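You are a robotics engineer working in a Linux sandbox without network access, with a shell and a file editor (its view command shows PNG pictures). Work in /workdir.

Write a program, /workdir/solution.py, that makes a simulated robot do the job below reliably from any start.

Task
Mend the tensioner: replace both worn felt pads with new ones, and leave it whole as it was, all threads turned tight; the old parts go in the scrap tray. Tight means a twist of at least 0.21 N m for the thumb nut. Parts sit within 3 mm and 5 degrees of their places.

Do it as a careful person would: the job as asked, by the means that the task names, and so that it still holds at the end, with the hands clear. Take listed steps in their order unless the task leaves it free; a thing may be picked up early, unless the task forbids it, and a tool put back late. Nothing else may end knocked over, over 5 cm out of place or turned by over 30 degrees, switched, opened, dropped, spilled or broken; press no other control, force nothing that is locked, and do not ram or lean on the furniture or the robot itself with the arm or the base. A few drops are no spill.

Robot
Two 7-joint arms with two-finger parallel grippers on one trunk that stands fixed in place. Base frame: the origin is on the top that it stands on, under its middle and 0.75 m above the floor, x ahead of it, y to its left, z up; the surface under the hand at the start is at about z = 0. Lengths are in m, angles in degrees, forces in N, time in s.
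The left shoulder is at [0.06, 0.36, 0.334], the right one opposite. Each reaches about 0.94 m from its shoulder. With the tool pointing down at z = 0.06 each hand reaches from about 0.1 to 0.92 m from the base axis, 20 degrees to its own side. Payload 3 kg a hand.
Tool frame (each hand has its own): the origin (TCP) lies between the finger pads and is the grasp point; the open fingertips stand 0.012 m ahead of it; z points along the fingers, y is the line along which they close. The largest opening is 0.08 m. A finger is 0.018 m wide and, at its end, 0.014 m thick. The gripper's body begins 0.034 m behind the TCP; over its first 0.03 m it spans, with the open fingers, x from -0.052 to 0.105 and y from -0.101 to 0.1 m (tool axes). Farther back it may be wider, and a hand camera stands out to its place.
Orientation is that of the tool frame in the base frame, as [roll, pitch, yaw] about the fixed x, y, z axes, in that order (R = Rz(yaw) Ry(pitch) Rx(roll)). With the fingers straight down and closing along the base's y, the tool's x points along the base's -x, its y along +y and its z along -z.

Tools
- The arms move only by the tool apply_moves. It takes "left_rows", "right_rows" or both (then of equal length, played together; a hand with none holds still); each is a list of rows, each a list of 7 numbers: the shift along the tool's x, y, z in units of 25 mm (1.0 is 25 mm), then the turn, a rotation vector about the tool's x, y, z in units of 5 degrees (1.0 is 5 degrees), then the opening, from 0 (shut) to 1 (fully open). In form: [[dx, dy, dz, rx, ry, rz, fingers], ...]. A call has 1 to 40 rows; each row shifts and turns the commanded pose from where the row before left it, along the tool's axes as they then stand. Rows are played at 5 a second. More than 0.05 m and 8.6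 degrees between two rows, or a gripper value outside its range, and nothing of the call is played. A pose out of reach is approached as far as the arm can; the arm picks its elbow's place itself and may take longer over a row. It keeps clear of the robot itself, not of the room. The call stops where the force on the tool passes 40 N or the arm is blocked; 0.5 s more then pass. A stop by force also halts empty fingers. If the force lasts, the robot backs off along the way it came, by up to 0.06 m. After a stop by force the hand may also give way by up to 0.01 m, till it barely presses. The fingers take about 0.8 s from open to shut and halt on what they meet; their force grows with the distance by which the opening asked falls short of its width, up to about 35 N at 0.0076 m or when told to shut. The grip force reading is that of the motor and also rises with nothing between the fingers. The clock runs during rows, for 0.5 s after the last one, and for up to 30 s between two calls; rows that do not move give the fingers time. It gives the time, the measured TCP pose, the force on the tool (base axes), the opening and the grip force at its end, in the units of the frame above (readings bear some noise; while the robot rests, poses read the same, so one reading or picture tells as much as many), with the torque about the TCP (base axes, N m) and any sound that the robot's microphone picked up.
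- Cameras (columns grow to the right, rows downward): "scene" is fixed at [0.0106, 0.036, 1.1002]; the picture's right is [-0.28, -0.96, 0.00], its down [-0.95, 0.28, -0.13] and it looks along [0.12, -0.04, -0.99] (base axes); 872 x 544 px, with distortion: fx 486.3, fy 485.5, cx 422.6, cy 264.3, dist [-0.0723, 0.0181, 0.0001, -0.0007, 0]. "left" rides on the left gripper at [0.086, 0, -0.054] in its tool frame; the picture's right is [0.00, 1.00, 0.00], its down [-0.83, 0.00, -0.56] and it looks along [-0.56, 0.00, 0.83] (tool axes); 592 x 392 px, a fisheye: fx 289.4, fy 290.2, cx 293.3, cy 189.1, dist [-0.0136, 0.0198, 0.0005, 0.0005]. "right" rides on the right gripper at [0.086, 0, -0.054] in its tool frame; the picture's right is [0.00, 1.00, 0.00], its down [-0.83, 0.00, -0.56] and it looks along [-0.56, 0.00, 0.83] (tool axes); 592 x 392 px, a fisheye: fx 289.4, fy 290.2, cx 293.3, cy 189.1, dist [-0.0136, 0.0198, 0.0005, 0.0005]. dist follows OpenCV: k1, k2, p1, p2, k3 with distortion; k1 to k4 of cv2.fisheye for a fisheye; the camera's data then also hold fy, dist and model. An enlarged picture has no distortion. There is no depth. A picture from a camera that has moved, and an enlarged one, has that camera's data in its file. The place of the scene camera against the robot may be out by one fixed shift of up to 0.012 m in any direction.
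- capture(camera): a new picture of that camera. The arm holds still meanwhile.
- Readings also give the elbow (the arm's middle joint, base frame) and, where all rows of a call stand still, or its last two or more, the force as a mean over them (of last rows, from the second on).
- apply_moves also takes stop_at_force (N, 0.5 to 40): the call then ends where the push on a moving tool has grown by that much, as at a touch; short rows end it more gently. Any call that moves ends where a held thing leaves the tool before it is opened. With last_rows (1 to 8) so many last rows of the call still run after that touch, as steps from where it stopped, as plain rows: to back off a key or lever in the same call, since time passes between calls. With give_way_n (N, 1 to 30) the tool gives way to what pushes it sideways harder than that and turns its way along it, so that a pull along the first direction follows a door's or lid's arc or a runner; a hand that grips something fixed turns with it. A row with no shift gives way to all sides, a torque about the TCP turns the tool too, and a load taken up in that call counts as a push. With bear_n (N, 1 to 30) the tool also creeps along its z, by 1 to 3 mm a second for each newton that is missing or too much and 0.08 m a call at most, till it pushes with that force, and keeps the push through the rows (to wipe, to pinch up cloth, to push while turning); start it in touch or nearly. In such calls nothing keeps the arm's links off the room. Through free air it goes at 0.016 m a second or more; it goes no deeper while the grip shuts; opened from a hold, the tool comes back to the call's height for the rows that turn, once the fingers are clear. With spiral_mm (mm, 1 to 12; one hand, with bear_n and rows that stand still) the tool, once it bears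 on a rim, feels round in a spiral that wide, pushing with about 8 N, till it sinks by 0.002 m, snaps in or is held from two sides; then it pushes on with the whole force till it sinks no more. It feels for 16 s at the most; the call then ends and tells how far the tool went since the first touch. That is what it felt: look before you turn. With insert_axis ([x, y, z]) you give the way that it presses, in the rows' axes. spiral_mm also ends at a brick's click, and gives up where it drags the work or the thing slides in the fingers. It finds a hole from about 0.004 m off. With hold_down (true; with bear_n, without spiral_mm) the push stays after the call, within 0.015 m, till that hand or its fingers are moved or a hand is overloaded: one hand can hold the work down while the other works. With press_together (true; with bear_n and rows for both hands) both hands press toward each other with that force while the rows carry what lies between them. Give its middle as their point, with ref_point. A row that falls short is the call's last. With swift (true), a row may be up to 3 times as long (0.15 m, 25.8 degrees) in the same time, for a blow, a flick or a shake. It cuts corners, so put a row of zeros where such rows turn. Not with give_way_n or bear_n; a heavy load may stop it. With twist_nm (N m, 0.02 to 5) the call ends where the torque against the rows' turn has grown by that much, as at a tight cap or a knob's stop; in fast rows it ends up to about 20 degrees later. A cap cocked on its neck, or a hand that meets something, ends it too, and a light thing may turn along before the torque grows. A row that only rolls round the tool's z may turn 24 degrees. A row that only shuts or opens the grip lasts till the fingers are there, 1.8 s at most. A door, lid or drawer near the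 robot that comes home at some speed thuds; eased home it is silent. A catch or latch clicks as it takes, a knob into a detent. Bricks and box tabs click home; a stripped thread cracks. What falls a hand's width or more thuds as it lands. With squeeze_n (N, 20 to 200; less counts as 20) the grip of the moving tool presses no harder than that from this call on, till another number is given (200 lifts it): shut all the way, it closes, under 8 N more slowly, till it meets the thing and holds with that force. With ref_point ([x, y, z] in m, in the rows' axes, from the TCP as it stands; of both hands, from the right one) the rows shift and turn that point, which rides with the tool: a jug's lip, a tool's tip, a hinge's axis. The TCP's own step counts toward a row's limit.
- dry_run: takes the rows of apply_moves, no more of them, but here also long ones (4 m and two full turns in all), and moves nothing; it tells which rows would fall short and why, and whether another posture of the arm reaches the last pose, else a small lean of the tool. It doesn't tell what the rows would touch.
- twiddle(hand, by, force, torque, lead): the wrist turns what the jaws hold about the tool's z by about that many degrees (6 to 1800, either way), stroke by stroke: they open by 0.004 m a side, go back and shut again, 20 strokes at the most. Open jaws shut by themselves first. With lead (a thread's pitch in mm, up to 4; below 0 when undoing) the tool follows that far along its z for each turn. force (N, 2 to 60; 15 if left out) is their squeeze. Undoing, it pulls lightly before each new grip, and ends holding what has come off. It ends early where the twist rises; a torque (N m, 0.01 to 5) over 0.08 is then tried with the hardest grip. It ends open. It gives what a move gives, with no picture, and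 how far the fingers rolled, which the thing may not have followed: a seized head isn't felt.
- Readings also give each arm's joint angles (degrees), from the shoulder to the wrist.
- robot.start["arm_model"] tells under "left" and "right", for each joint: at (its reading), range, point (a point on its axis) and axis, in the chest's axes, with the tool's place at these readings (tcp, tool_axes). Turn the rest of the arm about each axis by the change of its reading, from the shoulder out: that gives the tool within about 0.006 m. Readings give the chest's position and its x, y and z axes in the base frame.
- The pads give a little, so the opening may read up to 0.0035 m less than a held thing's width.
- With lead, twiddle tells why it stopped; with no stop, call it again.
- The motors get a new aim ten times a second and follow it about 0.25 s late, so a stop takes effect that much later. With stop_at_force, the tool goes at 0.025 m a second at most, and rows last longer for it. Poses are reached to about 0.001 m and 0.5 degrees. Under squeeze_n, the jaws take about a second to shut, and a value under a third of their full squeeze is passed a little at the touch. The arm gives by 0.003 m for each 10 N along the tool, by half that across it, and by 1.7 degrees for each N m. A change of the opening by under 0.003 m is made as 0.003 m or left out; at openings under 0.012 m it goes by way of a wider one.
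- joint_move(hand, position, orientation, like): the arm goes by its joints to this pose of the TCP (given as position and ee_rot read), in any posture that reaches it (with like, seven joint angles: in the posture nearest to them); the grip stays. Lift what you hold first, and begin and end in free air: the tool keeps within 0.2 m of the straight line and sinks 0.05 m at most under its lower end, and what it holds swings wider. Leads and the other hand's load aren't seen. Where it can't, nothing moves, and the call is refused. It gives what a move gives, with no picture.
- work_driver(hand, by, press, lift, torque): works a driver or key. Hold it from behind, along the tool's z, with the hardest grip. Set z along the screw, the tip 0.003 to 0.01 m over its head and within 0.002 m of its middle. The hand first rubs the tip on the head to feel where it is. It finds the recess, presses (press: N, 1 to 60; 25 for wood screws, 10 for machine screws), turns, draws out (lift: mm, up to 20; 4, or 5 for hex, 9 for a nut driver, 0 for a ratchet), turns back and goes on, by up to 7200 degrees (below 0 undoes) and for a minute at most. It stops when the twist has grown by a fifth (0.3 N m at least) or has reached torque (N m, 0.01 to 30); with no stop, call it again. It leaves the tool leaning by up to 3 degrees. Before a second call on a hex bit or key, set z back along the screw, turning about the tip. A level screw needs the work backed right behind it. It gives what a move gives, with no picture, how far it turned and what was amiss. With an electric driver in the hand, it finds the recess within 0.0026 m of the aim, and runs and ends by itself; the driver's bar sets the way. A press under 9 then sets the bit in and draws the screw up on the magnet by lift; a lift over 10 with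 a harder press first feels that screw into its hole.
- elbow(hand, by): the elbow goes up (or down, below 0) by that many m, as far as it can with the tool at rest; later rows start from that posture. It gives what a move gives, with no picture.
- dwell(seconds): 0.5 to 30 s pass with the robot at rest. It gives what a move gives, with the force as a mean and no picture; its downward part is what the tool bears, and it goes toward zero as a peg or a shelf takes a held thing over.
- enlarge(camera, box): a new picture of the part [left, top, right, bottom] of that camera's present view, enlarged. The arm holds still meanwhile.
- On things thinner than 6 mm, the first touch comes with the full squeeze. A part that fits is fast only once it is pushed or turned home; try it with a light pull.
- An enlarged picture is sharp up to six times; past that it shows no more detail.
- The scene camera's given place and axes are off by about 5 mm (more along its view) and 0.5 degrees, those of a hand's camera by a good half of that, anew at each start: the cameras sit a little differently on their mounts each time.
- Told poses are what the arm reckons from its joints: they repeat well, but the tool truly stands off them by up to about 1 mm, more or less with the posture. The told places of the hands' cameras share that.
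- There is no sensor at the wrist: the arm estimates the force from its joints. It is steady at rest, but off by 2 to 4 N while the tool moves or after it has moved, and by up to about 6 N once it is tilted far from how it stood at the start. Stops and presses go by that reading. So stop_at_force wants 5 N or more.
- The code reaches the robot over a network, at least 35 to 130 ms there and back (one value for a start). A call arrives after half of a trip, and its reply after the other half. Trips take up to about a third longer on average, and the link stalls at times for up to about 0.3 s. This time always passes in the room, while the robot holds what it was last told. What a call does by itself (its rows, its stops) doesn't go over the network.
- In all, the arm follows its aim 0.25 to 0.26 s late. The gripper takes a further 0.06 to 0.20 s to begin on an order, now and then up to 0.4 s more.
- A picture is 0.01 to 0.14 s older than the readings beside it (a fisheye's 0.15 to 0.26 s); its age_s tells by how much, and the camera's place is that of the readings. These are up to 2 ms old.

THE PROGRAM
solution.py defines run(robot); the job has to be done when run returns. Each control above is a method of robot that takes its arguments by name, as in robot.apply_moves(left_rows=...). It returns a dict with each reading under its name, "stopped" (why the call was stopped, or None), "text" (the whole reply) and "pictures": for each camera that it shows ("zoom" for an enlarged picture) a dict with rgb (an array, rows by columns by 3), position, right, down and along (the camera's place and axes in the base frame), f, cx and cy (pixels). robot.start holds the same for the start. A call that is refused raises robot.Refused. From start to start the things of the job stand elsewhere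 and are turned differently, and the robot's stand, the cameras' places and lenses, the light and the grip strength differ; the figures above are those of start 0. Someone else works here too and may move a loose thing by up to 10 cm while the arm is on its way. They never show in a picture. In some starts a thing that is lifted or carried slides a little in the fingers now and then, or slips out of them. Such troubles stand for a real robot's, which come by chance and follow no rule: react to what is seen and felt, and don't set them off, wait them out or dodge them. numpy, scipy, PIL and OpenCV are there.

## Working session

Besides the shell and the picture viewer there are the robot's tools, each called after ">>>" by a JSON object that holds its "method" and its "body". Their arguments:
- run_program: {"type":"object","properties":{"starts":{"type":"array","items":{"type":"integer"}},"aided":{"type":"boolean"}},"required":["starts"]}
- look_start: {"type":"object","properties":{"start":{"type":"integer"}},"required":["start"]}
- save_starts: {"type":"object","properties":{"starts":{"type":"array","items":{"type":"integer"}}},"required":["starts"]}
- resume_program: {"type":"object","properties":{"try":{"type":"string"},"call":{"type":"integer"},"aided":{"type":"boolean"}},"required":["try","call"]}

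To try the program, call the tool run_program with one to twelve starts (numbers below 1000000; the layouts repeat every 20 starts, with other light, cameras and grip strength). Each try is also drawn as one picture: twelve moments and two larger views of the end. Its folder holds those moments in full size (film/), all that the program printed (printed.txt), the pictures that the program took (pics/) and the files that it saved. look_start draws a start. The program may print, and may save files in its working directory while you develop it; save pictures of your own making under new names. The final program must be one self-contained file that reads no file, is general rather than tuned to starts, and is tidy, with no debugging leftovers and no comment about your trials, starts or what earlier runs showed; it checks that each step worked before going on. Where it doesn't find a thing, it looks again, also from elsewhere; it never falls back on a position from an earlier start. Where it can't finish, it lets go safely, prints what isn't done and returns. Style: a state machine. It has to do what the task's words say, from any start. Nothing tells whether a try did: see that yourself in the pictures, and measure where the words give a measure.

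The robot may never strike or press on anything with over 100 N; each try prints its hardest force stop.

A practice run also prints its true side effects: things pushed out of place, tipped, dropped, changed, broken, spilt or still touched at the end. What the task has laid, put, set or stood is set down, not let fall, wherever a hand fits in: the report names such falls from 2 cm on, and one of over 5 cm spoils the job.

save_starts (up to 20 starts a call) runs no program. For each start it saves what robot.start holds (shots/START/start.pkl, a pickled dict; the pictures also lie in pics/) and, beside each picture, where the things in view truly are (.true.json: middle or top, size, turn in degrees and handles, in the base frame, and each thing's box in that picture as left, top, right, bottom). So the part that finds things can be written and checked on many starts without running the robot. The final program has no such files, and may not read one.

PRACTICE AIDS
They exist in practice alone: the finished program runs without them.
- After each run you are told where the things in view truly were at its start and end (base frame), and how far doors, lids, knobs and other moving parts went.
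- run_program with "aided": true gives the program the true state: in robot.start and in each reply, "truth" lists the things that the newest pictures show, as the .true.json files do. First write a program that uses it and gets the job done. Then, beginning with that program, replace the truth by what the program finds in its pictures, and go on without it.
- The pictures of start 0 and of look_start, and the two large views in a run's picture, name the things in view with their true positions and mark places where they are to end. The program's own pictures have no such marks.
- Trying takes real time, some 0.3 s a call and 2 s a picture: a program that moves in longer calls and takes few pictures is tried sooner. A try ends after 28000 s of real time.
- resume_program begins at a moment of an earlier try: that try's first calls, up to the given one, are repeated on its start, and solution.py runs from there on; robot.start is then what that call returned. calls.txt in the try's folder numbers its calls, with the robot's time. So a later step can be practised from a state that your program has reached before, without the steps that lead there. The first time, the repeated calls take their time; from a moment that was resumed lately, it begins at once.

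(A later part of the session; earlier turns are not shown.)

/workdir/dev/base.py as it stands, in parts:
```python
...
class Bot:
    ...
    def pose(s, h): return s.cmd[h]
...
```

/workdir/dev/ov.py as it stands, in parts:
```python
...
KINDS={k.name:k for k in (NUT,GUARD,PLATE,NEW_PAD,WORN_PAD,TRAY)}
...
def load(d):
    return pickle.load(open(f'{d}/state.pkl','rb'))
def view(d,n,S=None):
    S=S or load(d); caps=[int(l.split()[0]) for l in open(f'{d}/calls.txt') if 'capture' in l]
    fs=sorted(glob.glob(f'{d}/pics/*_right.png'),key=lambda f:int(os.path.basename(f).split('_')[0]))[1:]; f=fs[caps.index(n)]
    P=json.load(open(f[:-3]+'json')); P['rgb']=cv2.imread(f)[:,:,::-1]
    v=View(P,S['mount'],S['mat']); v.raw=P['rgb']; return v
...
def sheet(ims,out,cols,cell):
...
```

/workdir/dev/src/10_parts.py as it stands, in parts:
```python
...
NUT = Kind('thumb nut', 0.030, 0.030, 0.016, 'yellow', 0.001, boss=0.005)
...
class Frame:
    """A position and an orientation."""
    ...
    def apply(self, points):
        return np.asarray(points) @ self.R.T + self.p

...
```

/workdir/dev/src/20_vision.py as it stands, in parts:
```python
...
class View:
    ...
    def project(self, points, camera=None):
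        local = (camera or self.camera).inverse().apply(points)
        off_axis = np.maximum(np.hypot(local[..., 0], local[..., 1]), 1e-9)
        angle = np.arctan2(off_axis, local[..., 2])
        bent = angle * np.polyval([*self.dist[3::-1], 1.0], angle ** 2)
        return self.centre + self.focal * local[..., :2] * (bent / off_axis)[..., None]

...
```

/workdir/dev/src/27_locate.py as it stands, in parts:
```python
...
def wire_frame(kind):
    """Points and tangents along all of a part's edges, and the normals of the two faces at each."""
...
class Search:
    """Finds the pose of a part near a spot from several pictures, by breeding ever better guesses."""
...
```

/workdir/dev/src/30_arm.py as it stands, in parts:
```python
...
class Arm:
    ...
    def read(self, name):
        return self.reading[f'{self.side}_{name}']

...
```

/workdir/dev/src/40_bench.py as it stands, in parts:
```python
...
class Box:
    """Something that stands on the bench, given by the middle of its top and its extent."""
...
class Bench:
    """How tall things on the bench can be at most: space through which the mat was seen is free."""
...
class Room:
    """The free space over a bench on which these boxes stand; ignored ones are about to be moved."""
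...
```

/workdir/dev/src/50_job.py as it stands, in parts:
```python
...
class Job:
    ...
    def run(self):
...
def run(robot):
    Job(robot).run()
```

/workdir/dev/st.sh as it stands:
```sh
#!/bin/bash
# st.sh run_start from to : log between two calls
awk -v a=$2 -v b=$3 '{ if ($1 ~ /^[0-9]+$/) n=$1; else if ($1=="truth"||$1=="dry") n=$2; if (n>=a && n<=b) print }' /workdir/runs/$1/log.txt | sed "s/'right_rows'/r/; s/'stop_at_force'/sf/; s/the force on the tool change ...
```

```bash
cd /workdir; dev/st.sh 025_start306 56 62 "truth\|see" 150; dev/st.sh 025_start303 166 172 "truth\|see" 150; dev/st.sh 025_start301 119 126 "truth\|see" 150; dev/st.sh 025_start302 141 146 "zzz" 170; cat > dev/sv.py <<'E'
# sv.py out cell run:idx ...  overlays of searches (rerun with the present code if idx ends in r)
import sys,time; exec(open('/workdir/dev/ov.py').read().split("if __name__")[0])
def wdraw(v,kind,pose,s=5,pad=10):
    pts,tan,a,b=wire_frame(kind)[:4]; P=pose.apply(pts); sight=v.camera.p-P; sight/=np.linalg.norm(sight,axis=1,keepdims=True)
    seen=np.maximum((sight*(a@pose.R.T)).sum(1),(sight*(b@pose.R.T)).sum(1))>.15; px=v.project(P[seen])
    im=cv2.resize(v.raw[:,:,::-1],None,fx=s,fy=s,interpolation=cv2.INTER_CUBIC).copy()
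    for p in px: cv2.circle(im,tuple(((p+.5)*s-.5).round().astype(int).tolist()),1 if kind is NUT else 3,(255,0,0),-1)
    m=(px.min(0)+px.max(0))/2; h=np.ptp(px,axis=0).max()/2+pad; a=np.maximum((m-h)*s,0).astype(int); b=np.maximum(((m+h)*s).astype(int),a+5)
    o=im[a[1]:b[1],a[0]:b[0]]; return o if o.size else np.zeros((9,9,3),np.uint8)
def setup(d,S,s):
    room=Room(Bench(),[Box(Frame(p,R),l,w) for p,R,l,w in s['boxes']]); room.heights=s['heights'].astype(np.float32)
    return [view(d,n,S) for n in s['ns']],KINDS[s['kind']],room
if __name__=='__main__':
    ims=[]
    for a in sys.argv[3:]:
        r,i=a.split(':'); d='/workdir/runs/'+r; S=load(d); s=S['searches'][int(i.rstrip('r'))]; vs,kind,room=setup(d,S,s); pose,sure=Frame(s['p'],s['R']),s['sure']
        if i.endswith('r'): pose,sure=Search(vs,kind,s['spot'],room).run()
        o=[(wdraw(v,kind,pose),f'{r[-3:]} {n} {sure:.2f}') for v,n in zip(vs,s['ns'])]; ims+=o+[(np.zeros((9,9,3),np.uint8),'')]*(5-len(o))
    sheet(ims,sys.argv[1],5,int(sys.argv[2]))
E
rm -f /tmp/m.png; python dev/sv.py /tmp/m.png 280 025_start301:0 025_start302:1 025_start306:1 025_start303:5; ls /tmp/m.png
```

```text
   56 t127.9 {r: 5,sf: 8} [287.3,147.6,97.7] [-179.8,0.0,19.7] F [-2.3,1.2,-1.8] Mz 0.09 op 0.0284 36.9  
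   57 t128.8 {r: 2,sf: 15} [287.4,147.3,105.0] [-179.8,0.0,19.7] F [-1.0,0.8,-2.8] Mz 0.02 op 0.0284 36.9  
   58 t129.6 {r: 1} [287.3,146.9,119.5] [-179.9,0.0,19.7] F [-0.6,1.5,-2.8] Mz 0.03 op 0.0284 37.1  
STATE set_aside call 58 t130 held thumb nut ['worn','worn','pressure','wire'] ['off','to undo'] [-1,13] loose [('new pad',[384.0,369.0]),('new pad',[1
   59 t130.4 {r: 1} [287.3,146.9,119.9] [-179.8,0.0,19.7] F [-1.1,0.4,-3.5] Mz 0.02 op 0.0284 36.6  
  hold True thumb nut (-3.3 0.0 -2.1|-0.0 1.1 0.0)
   62 t134.2 {r: 20} [239.8,80.7,119.9] [180.0,-0.7,-95.7] F [-0.3,0.8,0.3] Mz 0.01 op 0.0 29.1 : the held thing left the tool; the commanded pose is 
TROUBLE set_aside 62 stopped in row 15 (right hand): the held thing left the tool; the commanded pose is now the measured one
STATE recover call 62 t134 held thumb nut ['worn','worn','pressure','wire'] ['off','to undo'] [-1,13] loose [('new pad',[384.0,369.0]),('new pad',[163
   166 t298.3 {r: 5,sf: 8} [286.8,11.8,98.0] [180.0,-0.1,20.0] F [0.3,-1.2,0.1] Mz 0.01 op 0.0285 44.7  
   167 t299.3 {r: 2,sf: 15} [286.9,11.8,105.0] [180.0,-0.1,20.0] F [1.6,-1.1,-0.3] Mz -0.26 op 0.0285 44.7  
   168 t300.0 {r: 1} [286.4,12.1,119.8] [180.0,-0.1,20.0] F [1.0,-0.5,-0.7] Mz -0.11 op 0.0285 45.7  
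STATE set_aside call 168 t300 held thumb nut ['worn','worn','pressure','wire'] ['off','off'] [-1,-1] loose [('new pad',[402.0,155.0]),('new pad',[116.
   169 t300.8 {r: 1} [286.5,12.2,119.7] [180.0,-0.1,20.0] F [0.9,-0.5,-0.6] Mz -0.11 op 0.0285 45.0  
  hold True thumb nut (-2.4 -0.1 -2.1|-0.0 1.3 0.0)
   172 t305.4 {r: 26} [220.5,-28.5,119.9] [-179.8,-0.7,-123.3] F [1.2,-0.4,0.6] Mz -0.03 op 0.0 31.0 : the held thing left the tool; the commanded pos
TROUBLE set_aside 172 stopped in row 19 (right hand): the held thing left the tool; the commanded pose is now the measured one
STATE recover call 172 t305 held thumb nut ['worn','worn','pressure','wire'] ['off','off'] [-1,-1] loose [('new pad',[402.0,155.0]),('new pad',[116.0,
   119 t203.4 {r: 5,sf: 15} [218.7,26.7,35.4] [-179.8,19.2,-180.0] F [1.9,0.5,-1.1] Mz -0.03 op 0.0285 37.1  
   120 t205.0 {r: 5} [195.2,27.2,119.4] [-179.8,19.2,-179.9] F [2.0,0.3,-1.8] Mz -0.04 op 0.0285 36.9  
STATE decide call 120 t205 held thumb nut ['worn','worn','pressure','wire'] ['off','to undo'] [-1,13] loose [('new pad',[207.0,122.0]),('new pad',[375
STATE set_aside call 120 t205 held thumb nut ['worn','worn','pressure','wire'] ['off','to undo'] [-1,13] loose [('new pad',[207.0,122.0]),('new pad',[
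   121 t205.7 {r: 1} [195.4,27.3,119.3] [-179.9,19.2,-179.9] F [2.2,0.1,-1.7] Mz -0.05 op 0.0285 37.2  
  hold False thumb nut (5.3 0.0 -14.4|180.0 19.0 180.0)
   124 t211.4 {r: 23} [496.9,-294.1,315.4] [-176.3,-58.7,-178.6] F [0.2,-0.4,-0.2] Mz -0.13 op 0.0285 36.6 : the arm was blocked (hand on something ou
TROUBLE set_aside 124 stopped in row 18 (right hand): the arm was blocked (hand on something outside); the commanded pose is now the measured one
STATE recover call 124 t211 held thumb nut ['worn','worn','pressure','wire'] ['off','to undo'] [-1,13] loose [('new pad',[207.0,122.0]),('new pad',[37
   125 t212.2 {r: 1} [496.6,-294.4,315.4] [-176.4,-58.6,-178.6] F [1.3,-0.7,-1.0] Mz -0.2 op 0.0285 37.1  ['the right wrist leant on something,up to 6
   126 t212.9 {r: 1,sf: 15} [496.6,-294.4,315.4] [-176.4,-58.6,-178.6] F [1.4,-0.7,-1.0] Mz -0.2 op 0.0285 37.1  ['hardest press of base,trunk or arm 
   truth 141 felt[188,248,5]/-31.0/0 felt[382,240,5]/130.0/0 pres[287,80,52]/-90.0/0 wire[287,80,60]/-90.0/0 thum[287,112,72]/-90.0/0 thum[168,49,114]/52.0/180 worn[287,8
  see 141 thumb nut (164.8 45.4 116.7|0.1 21.2 -130.8) sup 0.63 r1.81 b0.31 g72 groove0.90
  hold True thumb nut (3.2 -0.2 -1.9|-0.0 21.2 -0.0)
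   143 t223.2 {r: 9} [224.5,89.7,119.4] [-179.9,-21.0,-179.8] F [0.6,-2.1,-0.1] Mz 0.11 op 0.0291 44.8  
   144 t224.5 {r: 4} [198.7,89.5,51.5] [-179.9,-20.9,-179.8] F [-0.4,-1.0,-0.2] Mz 0.03 op 0.0291 43.7  
   145 t227.0 {r: 13,sf: 6.0} [197.6,90.5,29.8] [-180.0,-20.3,-179.7] F [-3.2,-0.1,0.9] Mz 0.04 op 0.0291 43.9 : TOUCH
   146 t228.1 {r: 6,sf: 6.0} [197.4,90.2,29.6] [-179.9,-20.4,-179.5] F [-3.4,0.7,0.2] Mz -0.05 op 0.0291 43.6  TOUCH
TROUBLE set_aside 146 something lies where the thumb nut was to go
STATE recover call 146 t228 held thumb nut ['worn','worn','pressure','wire'] ['off','to undo'] [-1,13] loose [('new pad',[188.0,250.0]),('new pad',[383.0,241.0])] dry 16 
/tmp/m.png
```

View /tmp/m.png

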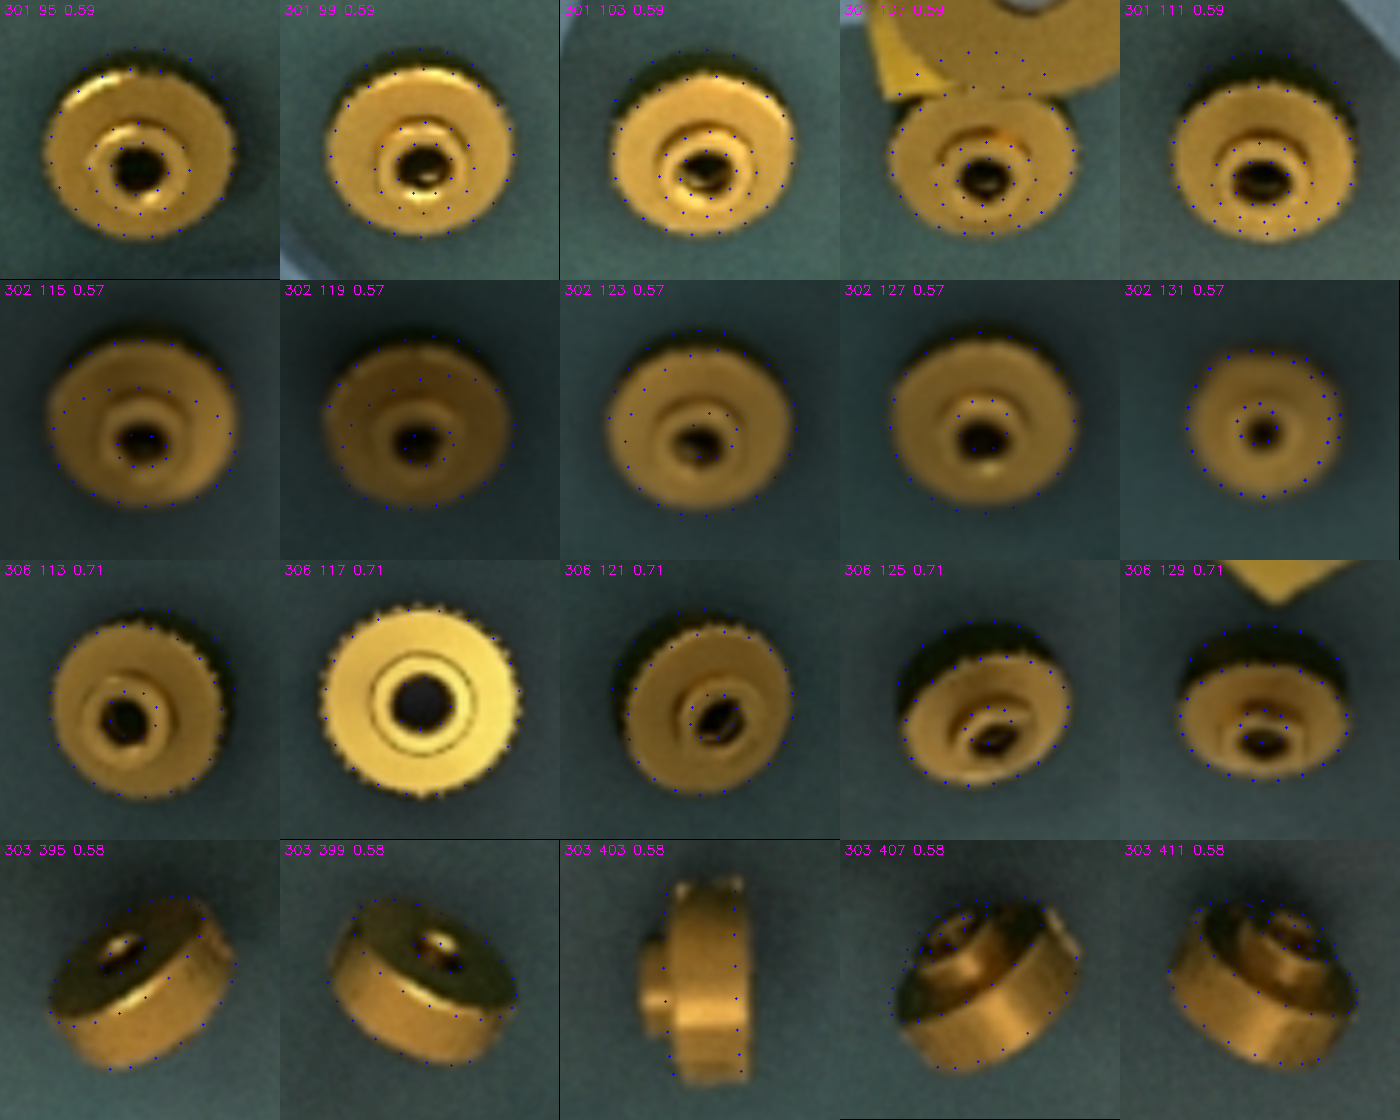

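```bash
cd /workdir; grep -m3 "leant" runs/025_start301/log.txt | cut -c130-420; dev/st.sh 025_start303 283 395 "truth\|see" 170 | grep -v "dry " | cut -c1-130 | sed -n '4,22p'; dev/st.sh 025_start303 283 395 zzz 170 | grep "dry " | sed 's/.*(row [0-9]*: //; s/;.*//' | sort | uniq -c;  dev/st.sh 025_start303 411 414 zzz 200
```

```text
 arm was blocked (hand on something outside); the comma ['the right wrist leant on something, up to 659 N', 'hardest press of base, trunk or arm so far: 576 N']
right wrist leant on something, up to 6 N', 'hardest press of base, trunk or arm so far: 576 N']
rm was blocked (hand on something outside); the comman ['the right wrist leant on something, up to 25 N', 'hardest press of base, trunk or arm so far: 576 N']
   285 t440.6 {r: 27} [179.4,-59.1,120.4] [179.7,19.1,-150.5] F [1.7,0.3,0.3] Mz -0.12 op 0.0461 0.0  
  take thumb nut tilt 180 Grasp(along=0,skew=0,pitch=-19,flip=120,depth=-0.002,play=0.016)
   286 t442.1 {r: 2} [200.1,-47.0,51.0] [-179.7,19.1,-149.9] F [1.2,-0.4,-0.2] Mz 0.07 op 0.0461 0.1  
   287 t445.1 {r: 12,sf: 8} [200.8,-46.6,16.0] [-179.9,19.0,-149.8] F [1.7,-0.6,-0.8] Mz 0.13 op 0.0461 0.0  
   288 t446.7 {r: 1} [200.8,-46.6,15.9] [-179.9,19.0,-149.8] F [1.8,-0.4,-1.2] Mz 0.13 op 0.0288 44.5  
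   289 t448.3 {r: 5,sf: 15} [200.6,-47.1,35.9] [-179.9,19.0,-149.9] F [1.6,0.4,-1.7] Mz -0.3 op 0.0288 44.6  
   290 t450.0 {r: 5} [180.6,-59.1,119.8] [-179.8,19.0,-149.8] F [1.4,-0.6,-1.4] Mz -0.01 op 0.0288 45.5  
   291 t450.9 {r: 1} [180.7,-58.7,120.1] [-179.9,19.1,-149.8] F [1.3,-0.4,-1.7] Mz -0.03 op 0.0288 44.2  
  hold False thumb nut (5.3 0.0 -14.4|180.0 19.0 180.0)
   386 t467.3 {r: 10} [319.7,200.4,120.0] [179.7,-59.8,-149.5] F [0.5,-0.7,0.4] Mz -0.01 op 0.0285 44.6  
   387 t469.3 {r: 7} [218.5,140.8,53.0] [-179.8,-60.0,-150.1] F [1.6,-0.5,2.0] Mz -0.09 op 0.0285 44.9  
   388 t472.3 {r: 13,sf: 6.0} [218.6,141.5,22.1] [-179.8,-59.9,-150.1] F [-2.0,-0.1,1.9] Mz 0.03 op 0.0285 44.6 : TOUCH
   389 t473.3 {r: 3,sf: 6.0} [218.3,141.6,22.1] [-179.8,-59.9,-150.1] F [0.5,-0.4,2.2] Mz 0.03 op 0.0285 44.9  TOUCH
   390 t475.0 {r: 1} [218.8,140.3,22.2] [-179.9,-59.8,-150.0] F [0.7,0.4,0.7] Mz 0.01 op 0.0403 0.0  
   391 t477.5 {r: 9} [320.2,198.8,120.3] [-179.6,-59.8,-150.1] F [0.2,-1.5,0.2] Mz -0.15 op 0.0403 0.0  
   393 t481.1 {r: 12} [179.7,137.1,150.3] [179.9,-0.1,178.4] F [1.0,0.5,1.1] Mz -0.15 op 0.08 0.0  
   394 t481.9 {r: 1} [178.8,137.7,150.1] [-179.9,-0.1,178.5] F [0.8,-0.6,-0.2] Mz -0.15 op 0.08 0.0  
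      1 STATE decide call 290 t450 held thumb nut ['worn','worn','pressure','wire'] ['off','off'] [-1,-1] loose [('new pad',[402.0,155.0]),('new pad',[116.0,168.0])] dry 36 cpu34
      1 STATE decide call 391 t478 held None ['worn','worn','pressure','wire'] ['off','off'] [-1,-1] loose [('new pad',[402.0,155.0]),('new pad',[116.0,168.0])] dry 129 cpu40
      1 STATE search call 391 t478 held None ['worn','worn','pressure','wire'] ['off','off'] [-1,-1] loose [('new pad',[402.0,155.0]),('new pad',[116.0,168.0])] dry 129 cpu40
      1 STATE set_aside call 290 t450 held thumb nut ['worn','worn','pressure','wire'] ['off','off'] [-1,-1] loose [('new pad',[402.0,155.0]),('new pad',[116.0,168.0])] dry 36 cp
     13 joint 3 at its end (1 is at the shoulder)
     79 the arm is stretched
   truth 411 felt[119,167,5]/-85.0/0 felt[403,153,5]/-73.0/0 pres[287,-20,52]/-90.0/0 wire[287,-20,60]/-90.0/0 thum[215,138,15]/-59.0/90 thum[-1634,-1167,-735]/36.0/90 worn[287,-20,33]/-90.0/0 worn[28
  SEARCH thumb nut [395,399,403,407,411] sure 0.58 [215.0,139.0,14.0] tilt 89 bearing -149
STATE decide call 411 t495 held None ['worn','worn','pressure','wire'] ['off','off'] [-1,-1] loose [('thumb nut',[208.0,134.0]),('new pad',[402.0,155.0]),('new pad',[116.0,168.0])] dry 134 cpu46
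STATE fetch call 411 t495 held None ['worn','worn','pressure','wire'] ['off','off'] [-1,-1] loose [('thumb nut',[208.0,134.0]),('new pad',[402.0,155.0]),('new pad',[116.0,168.0])] dry 134 cpu46
   413 t507.3 {r: 30} [189.9,125.1,122.9] [179.7,22.9,-132.0] F [1.9,-0.6,-1.1] Mz 0.1 op 0.0461 0.1  
TROUBLE fetch 413 the arm fell short
STATE recover call 413 t507 held None ['worn','worn','pressure','wire'] ['off','off'] [-1,-1] loose [('thumb nut',[208.0,134.0]),('new pad',[402.0,155.0]),('new pad',[116.0,168.0])] dry 135 cpu46
   414 t508.1 {r: 1} [190.1,125.0,122.8] [179.8,22.9,-131.8] F [2.1,-0.6,-1.1] Mz 0.1 op 0.0461 0.1  
```

```bash
cd /workdir; ls; ls dev dev/src; wc -l dev/src/*; cat dev/build.sh dev/jg.sh dev/sub.py
```

```text
__pycache__
dev
pics
runs
shots
solution.py
start0
dev:
base.py
build.sh
cal014.pkl
dbg.py
dr.sh
e1.py
e10.py
e2.py
e3.py
e4.py
e5.py
e6.py
e7.py
e8.py
e9.py
fk.py
jg.sh
juggle.py
log.sh
mont.py
ov.py
pads.py
sm.sh
src
src_v1
st.sh
stats.py
sub.py
sv.py
t1.py
t_cal.py
t_find.py
t_plan.py

dev/src:
00_head.py
10_parts.py
20_vision.py
25_find.py
27_locate.py
30_arm.py
40_bench.py
45_plan.py
50_job.py
   13 dev/src/00_head.py
  147 dev/src/10_parts.py
  221 dev/src/20_vision.py
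  117 dev/src/25_find.py
  125 dev/src/27_locate.py
  165 dev/src/30_arm.py
  155 dev/src/40_bench.py
  165 dev/src/45_plan.py
  643 dev/src/50_job.py
 1751 total
#!/bin/bash
# build.sh [final]
cd /workdir/dev
cat src/*.py > /workdir/solution.py
if [ "$1" != final ]; then
  S=$(python - <<'P'
import re
s=open('/workdir/solution.py').read()
s=s[s.index('# ----- states'):s.index('# ----- what is known')]
print(re.findall(r'def (\w+)\(self\)',s))
P
)
  echo "STATES = $S" >> /workdir/solution.py; cat dbg.py >> /workdir/solution.py
fi
python -m py_compile /workdir/solution.py && python -m pyflakes /workdir/solution.py 2>/dev/null; wc -l /workdir/solution.py
#!/bin/bash
# jg.sh "{'thumb nut':6}" seed stop
/workdir/dev/build.sh; echo "DROPS, SEED, STOP = $1, ${2:-0}, ${3:-True}" >> /workdir/solution.py; cat /workdir/dev/juggle.py >> /workdir/solution.py
def sub(f,a,b,n=1):
    f='/workdir/dev/src/'+f; s=open(f).read(); assert s.count(a)>=1,(f,a); assert n!=1 or s.count(a)==1,(f,a,s.count(a)); open(f,'w').write(s.replace(a,b))
def cut(f,a,b,new):
    f='/workdir/dev/src/'+f; s=open(f).read(); i=s.index(a); j=s.index(b,i) if b else len(s); open(f,'w').write(s[:i]+new+s[j:])
A,B,P_,J,F,V,K='30_arm.py','40_bench.py','45_plan.py','50_job.py','25_find.py','20_vision.py','10_parts.py'
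```

```bash
cd /workdir/dev/src; cat 00_head.py 10_parts.py 20_vision.py
```

```text
"""Mend the wire tensioner: replace its two worn felt pads.

The right arm does the work, guided by its hand camera; the left arm is put out of the way.
Lengths are in metres and angles in degrees unless a name says otherwise.
"""
from dataclasses import dataclass, replace
from itertools import islice, product, starmap

import cv2
import numpy as np
from scipy.spatial.transform import Rotation


# ---------------------------------------------------------------------------------------------
# The parts
# ---------------------------------------------------------------------------------------------

@dataclass(frozen=True)
class Kind:
    """Size and look of a part. Its frame lies in the middle of its top, x along its length."""
    name: str
    length: float
    width: float
    height: float
    colour: str
    grip_height: float = 0.0    # of the TCP over its top
    boss: float = 0.0           # how much of the height is a boss under its body
    soft: bool = False
    grooved: bool = False

    @property
    def middle(self):
        return np.array([0.0, 0.0, (self.boss - self.height) / 2])


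NUT = Kind('thumb nut', 0.030, 0.030, 0.016, 'yellow', 0.001, boss=0.005)
GUARD = Kind('wire guard', 0.102, 0.044, 0.008, 'yellow', 0.0055)
PLATE = Kind('pressure plate', 0.094, 0.036, 0.008, 'grey', 0.0055)
NEW_PAD = Kind('new pad', 0.088, 0.028, 0.010, 'grey', 0.0045, soft=True)
WORN_PAD = Kind('worn pad', 0.088, 0.028, 0.010, 'grey', 0.0045, soft=True, grooved=True)
TRAY = Kind('scrap tray', 0.150, 0.130, 0.028, 'red')

WORN_STACK = [WORN_PAD, WORN_PAD, PLATE, GUARD]
MENDED_STACK = [NEW_PAD, NEW_PAD, PLATE, GUARD]

STUD_OFFSET = 0.032
STUD_TOP = 0.081
HOLE_RADIUS = 0.0048
BASE_TOP = 0.012
PEDESTAL_TOP = 0.028
GUARD_TOP = 0.064
NUT_TOP = 0.080
TRAY_FLOOR = 0.004
TRAY_WALL = 0.004
BENCH = (-0.16, 0.70, -0.62, 0.62)

UP = np.array([0.0, 0.0, 1.0])


def turn(axes, degrees):
    return Rotation.from_euler(axes, degrees, degrees=True).as_matrix()


def wrap(degrees, around=0.0, period=360.0):
    return around + (degrees - around + period / 2) % period - period / 2


def direction(degrees):
    return np.array([np.cos(np.radians(degrees)), np.sin(np.radians(degrees)), 0.0])


def apart(a, b):
    """Distance between two points as seen from above."""
    return float(np.hypot(a[0] - b[0], a[1] - b[1]))


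def lattice(xs, ys, zs):
    return np.stack(np.meshgrid(xs, ys, zs, indexing='ij'), -1).reshape(-1, 3)


@dataclass(frozen=True, eq=False)
class Frame:
    """A position and an orientation."""
    p: np.ndarray
    R: np.ndarray

    @staticmethod
    def level(x, y, z, yaw=0.0):
        return Frame(np.array([x, y, z], float), turn('z', yaw))

    def __matmul__(self, other):
        return Frame(self.p + self.R @ other.p, self.R @ other.R)

    def inverse(self):
        return Frame(-self.R.T @ self.p, self.R.T)

    def apply(self, points):
        return np.asarray(points) @ self.R.T + self.p

    def nudged(self, step):
        """This frame after a shift and a rotation vector (radians) along its own axes."""
        return self @ Frame(np.array(step[:3], float), Rotation.from_rotvec(step[3:6]).as_matrix())

    def at_height(self, z):
        return Frame(np.array([self.p[0], self.p[1], z]), self.R)

    def facing(self, yaw):
        """This frame, or the same turned end for end if that lies nearer to a yaw."""
        return self @ Frame.level(0, 0, 0, wrap(self.yaw, yaw, 180) - self.yaw)

    @property
    def yaw(self):
        return float(np.degrees(np.arctan2(self.R[1, 0], self.R[0, 0])))

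    @property
    def angle(self):
        return float(np.degrees(Rotation.from_matrix(self.R).magnitude()))


@dataclass(eq=False)
class Part:
    kind: Kind
    pose: Frame

    @property
    def middle(self):
        return self.pose.apply(self.kind.middle)

    @property
    def tilt(self):
        return float(np.degrees(np.arccos(np.clip(self.pose.R[2, 2], -1, 1))))

    @property
    def is_level(self):
        return self.tilt < 1 or self.tilt > 179

    @property
    def lies_on_mat(self):
        """Flat and the right way up."""
        return self.tilt < 1 and abs(self.pose.p[2] - self.kind.height) < 0.002

    @property
    def bearing(self):
        """Which way a bar points as seen from above, or which way a nut is tipped."""
        x, y, _ = self.pose.R[:, 2 if self.kind is NUT and not self.is_level else 0]
        return float(np.degrees(np.arctan2(y, x)))

    def slope(self, heading):
        """How far the part is tipped up toward a heading."""
        ahead = direction(heading)
        if self.kind is NUT:
            return float(np.degrees(np.arctan2(-self.pose.R[:, 2] @ ahead, self.pose.R[2, 2])))
        return wrap(float(np.degrees(np.arctan2(self.pose.R[2, 0], self.pose.R[:, 0] @ ahead))), 0, 180)

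    @staticmethod
    def lying(kind, middle, heading, slope=0.0):
        orientation = turn('yz', [-slope, heading])
        return Part(kind, Frame(middle - orientation @ kind.middle, orientation))



# ---------------------------------------------------------------------------------------------
# Seeing: pictures, outlines, and fitting the one to the other
# ---------------------------------------------------------------------------------------------

# For each colour of part, the mix of red, green and blue in which it stands out, the mat being grey.
TONES = {'yellow': (0.5, 0.25, -0.75), 'grey': (1.0, -0.5, -0.5), 'red': (0.6, -0.3, -0.3)}


class View:
    """A picture of the hand's fisheye camera.

    mount is the error of the camera's told pose; the colours are scaled so that the mat is grey.
    """

    def __init__(self, picture, mount, mat_colour):
        self.rgb = cv2.GaussianBlur(picture['rgb'].astype(np.float32), (0, 0), 0.7)
        self.rgb /= np.float32(mat_colour)
        self.told = Frame(np.array(picture['position'], float),
                          np.array([picture['right'], picture['down'], picture['along']], float).T)
        self.focal = np.array([picture['f'], picture['fy']])
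        self.centre = np.array([picture['cx'], picture['cy']])
        self.dist = picture['dist']
        self.camera = self.told.nudged(mount)

    def project(self, points, camera=None):
        local = (camera or self.camera).inverse().apply(points)
        off_axis = np.maximum(np.hypot(local[..., 0], local[..., 1]), 1e-9)
        angle = np.arctan2(off_axis, local[..., 2])
        bent = angle * np.polyval([*self.dist[3::-1], 1.0], angle ** 2)
        return self.centre + self.focal * local[..., :2] * (bent / off_axis)[..., None]

    def shows(self, pixels):
        rows, columns = self.rgb.shape[:2]
        inside = ((pixels >= 3) & (pixels < [columns - 3, rows - 3])).all(-1)
        return inside & (np.linalg.norm(pixels - self.centre, axis=-1) < 0.5 * columns)

    def colours(self, pixels):
        grid = pixels.reshape(-1, pixels.shape[-2], 2).astype(np.float32)
        values = cv2.remap(self.rgb, grid, None, cv2.INTER_LINEAR, borderMode=cv2.BORDER_REPLICATE)
        return values.reshape(*pixels.shape[:-1], 3)


def segment(a, b):
    length = np.linalg.norm(b - a)
    along = np.linspace(0.002, length - 0.002, max(2, int(length / 0.003)))[:, None]
    tangent = (b - a) / length
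    return a + along * tangent, np.tile(tangent, (len(along), 1))


def arc(x, z, radius, start, end, count):
    angles = np.radians(start + (end - start) * (np.arange(count) + 0.5) / count)
    cos, sin = np.cos(angles), np.sin(angles)
    return (np.stack([x + radius * cos, radius * sin, np.full(count, z)], 1),
            np.sign(end - start) * np.stack([-sin, cos, np.zeros(count)], 1))


def outline(kind, eye):
    """Points and tangents of a part's silhouette and holes as seen from eye, in the part's frame.

    The part lies to the left of each tangent.
    """
    if kind is NUT:
        edges = [arc(0, -0.0003, 0.015, 0, 360, 36), arc(0, 0, 0.0042, 360, 0, 12)]
    else:
        half = np.array([kind.length / 2, kind.width / 2, 0.0])
        corners = [half * signs for signs in ([1, 1, 0], [-1, 1, 0], [-1, -1, 0], [1, -1, 0])]
        edges = []
        for a, b in zip(corners, corners[1:] + corners[:1]):
            middle = (a + b) / 2
            side_shows = (eye - middle) @ middle > 0 and kind not in (PLATE, TRAY)
            drop = kind.height * UP * side_shows
            edges.append(segment(a - drop, b - drop))
        if kind is not TRAY:
            edges += [arc(x, 0, HOLE_RADIUS, 360, 0, 14) for x in (-STUD_OFFSET, STUD_OFFSET)]
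    return np.vstack([e[0] for e in edges]), np.vstack([e[1] for e in edges])


def hidden(points, eye, uprights):
    """Which points lie behind one of the upright cylinders (x, y, radius, top) as seen from eye."""
    behind = np.zeros(len(points), bool)
    for x, y, radius, top in uprights:
        reach = np.clip((top - points[:, 2]) / (eye[2] - points[:, 2]), 0, 1)
        ray = (eye - points)[:, :2] * reach[:, None]
        to_axis = np.array([x, y]) - points[:, :2]
        share = np.clip((to_axis * ray).sum(1) / ((ray ** 2).sum(1) + 1e-12), 0, 1)
        behind |= np.linalg.norm(to_axis - share[:, None] * ray, axis=1) < radius
    return behind


class Edges:
    """How strong an edge a picture has across each point of a part's outline, near a pose."""
    STEP = 0.5
    FAINT = 0.012

    def __init__(self, view, kind, pose, reach, uprights=()):
        eye = view.camera.p
        points, tangents = outline(kind, pose.inverse().apply(eye))
        pixels = view.project(pose.apply(points))
        keep = view.shows(pixels) & ~hidden(pose.apply(points), eye, uprights)
        self.in_view = view.shows(pixels).mean()
        self.view, self.points, self.pixels = view, points[keep], pixels[keep]
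        along = view.project(pose.apply(self.points + 1e-4 * tangents[keep])) - self.pixels
        along /= np.linalg.norm(along, axis=1, keepdims=True) + 1e-12
        self.normals = along[:, ::-1] * [-1, 1]
        self.offsets = np.arange(-reach, reach + 0.01, self.STEP)
        self.strength = np.zeros((len(self.points), len(self.offsets)))
        if len(self.points):
            across = np.arange(-reach - 1, reach + 1.01, self.STEP)
            lines = self.pixels[:, None] + across[:, None] * self.normals[:, None]
            profile = np.mean([view.colours(lines + k * along[:, None]) for k in (-1, 0, 1)], axis=0)
            tone = profile @ TONES[kind.colour]
            fall = np.maximum(0, tone[:, :-4] - tone[:, 4:]) / 2
            self.strength = fall / (profile[..., 1].mean(1, keepdims=True) + 30)

    def shifts(self, pose, mount=None):
        """How far each point moves across its edge when the pose and the mount change to these."""
        camera = None if mount is None else self.view.told.nudged(mount)
        return ((self.view.project(pose.apply(self.points), camera) - self.pixels) * self.normals).sum(1)

    def peaks(self):
        """For each point the offset of the likeliest edge, and the trust in it."""
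        s = self.strength
        inner = s[:, 1:-1]
        worth = (inner >= s[:, :-2]) * (inner > s[:, 2:]) * inner / (inner + 3 * self.FAINT)
        worth = worth * np.exp(-0.5 * (self.offsets[1:-1] / (0.6 * self.offsets[-1])) ** 2)
        rows, best = np.arange(len(s)), worth.argmax(1) + 1
        before, at, after = s[rows, best - 1], s[rows, best], s[rows, best + 1]
        fraction = np.clip((before - after) / np.minimum(2 * (before - 2 * at + after), -1e-9), -0.5, 0.5)
        trust = (worth.max(1) > 0) * at ** 2 / (at ** 2 + (2 * self.FAINT) ** 2)
        return self.offsets[best] + fraction * self.STEP, trust


def slopes(function, size):
    """Jacobian at zero of a function of a small step."""
    base = function(np.zeros(size))
    return np.stack([(function(step) - base) / 1e-5 for step in np.eye(size) * 1e-5], 1)


def vote(view, kind, pose, spans, uprights=()):
    """Of a grid of poses within spans (three shifts, three turns), the one best on the edges."""
    spans = np.array([*spans[:3], *np.radians(spans[3:])])
    edges = Edges(view, kind, pose, 1, uprights)
    if len(edges.points) < 10:
        return pose
    gain = slopes(lambda step: edges.shifts(pose.nudged(step)), 6)
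    sweep = np.abs(gain).max(0) * spans
    edges = Edges(view, kind, pose, min(40, np.ceil(sweep.sum()) + 2), uprights)
    counts = np.minimum(np.ceil(sweep / 1.2), 9).astype(int)
    grid = np.stack(np.meshgrid(*[np.linspace(-s, s, 2 * n + 1) for s, n in zip(spans, counts)]), -1)
    grid = grid.reshape(-1, 6)
    columns = np.rint((grid @ gain.T - edges.offsets[0]) / edges.STEP).astype(int)
    worth = edges.strength / (edges.strength + 3 * edges.FAINT)
    scores = worth[np.arange(len(gain)), np.clip(columns, 0, len(edges.offsets) - 1)].mean(1)
    return pose.nudged(grid[scores.argmax()])


def robust_step(gain, offsets, trust, scatter, so_far):
    """Least-squares step that brings edge points onto their edges, deaf to stray ones.

    scatter holds how far each unknown is expected to stray, so_far how far it has strayed.
    """
    step, prior = np.zeros(len(scatter)), np.diag(1 / np.maximum(scatter, 1e-9) ** 2)
    for tolerance in (3.0, 1.5, 0.8, 0.6, 0.6):
        weights = trust / (1 + ((offsets - gain @ step) / tolerance) ** 2) ** 2
        step = np.linalg.solve((gain.T * weights) @ gain + prior, (gain.T * weights) @ offsets - prior @ so_far)
    return step


def support(view, kind, pose, uprights=()):
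    """The share of a part's outline that lies on an edge of the picture."""
    edges = Edges(view, kind, pose, 2.5, uprights)
    if len(edges.points) < 10 or edges.in_view < 0.6:
        return 0.0
    offsets, trust = edges.peaks()
    tolerance = max(1.0, 0.0005 * view.focal[0] / np.linalg.norm(view.camera.p - pose.p))
    return float(np.mean((np.abs(offsets) < tolerance) * np.minimum(1, trust / 0.3)))


def fit(view, kind, pose, scatter, uprights=()):
    """Refine a pose that is right to a few pixels; scatter (shifts, turns) is how unsure it is."""
    scatter = np.array([*scatter[:3], *np.radians(scatter[3:])])
    so_far = np.zeros(6)
    for reach in (4, 3, 2.5):
        edges = Edges(view, kind, pose, reach, uprights)
        if len(edges.points) < 10:
            break
        gain = slopes(lambda step: edges.shifts(pose.nudged(step)), 6)
        step = robust_step(gain, *edges.peaks(), scatter, so_far)
        pose, so_far = pose.nudged(step), so_far + step
    return pose


def calibrate(views, pose, uprights):
    """The camera's mount and the guard's pose, from pictures of the guard taken from all round."""
    mount, so_far = np.zeros(6), np.zeros(12)
    scatter = np.array([0.01, 0.01, 0.0002, 0, 0, 0.05, 0.003, 0.003, 0.003, 0.006, 0.006, 0.006])
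    seen = []
    for view in views:
        view.camera = view.told
        rough = vote(view, GUARD, pose, (0.009, 0.009, 0, 0, 0, 3), uprights(pose))
        rough = vote(view, GUARD, rough, (0.002, 0.002, 0.008, 0, 0, 0), uprights(rough))
        seen.append(fit(view, GUARD, rough, (0.003, 0.003, 0.003, 0.5, 0.5, 1), uprights(rough)))
    for _ in range(4):
        edges = [Edges(view, GUARD, at, 2.5, uprights(at)) for view, at in zip(views, seen)]

        def shifts(step):
            return np.concatenate([e.shifts(pose.nudged(step[:6]), mount + step[6:]) for e in edges])

        offsets, trust = (np.concatenate(column) for column in zip(*[e.peaks() for e in edges]))
        offsets = offsets - shifts(np.zeros(12))
        gain = slopes(shifts, 12)
        guess = np.linalg.solve((gain.T * trust) @ gain + np.diag(1 / np.maximum(scatter, 1e-9) ** 2),
                                (gain.T * trust) @ offsets - so_far / np.maximum(scatter, 1e-9) ** 2)
        step = guess + robust_step(gain, offsets - gain @ guess, trust, scatter, so_far + guess)
        pose, mount, so_far = pose.nudged(step[:6]), mount + step[6:], so_far + step
        for view in views:
            view.camera = view.told.nudged(mount)
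        seen = [pose] * len(views)
    return mount, pose
```

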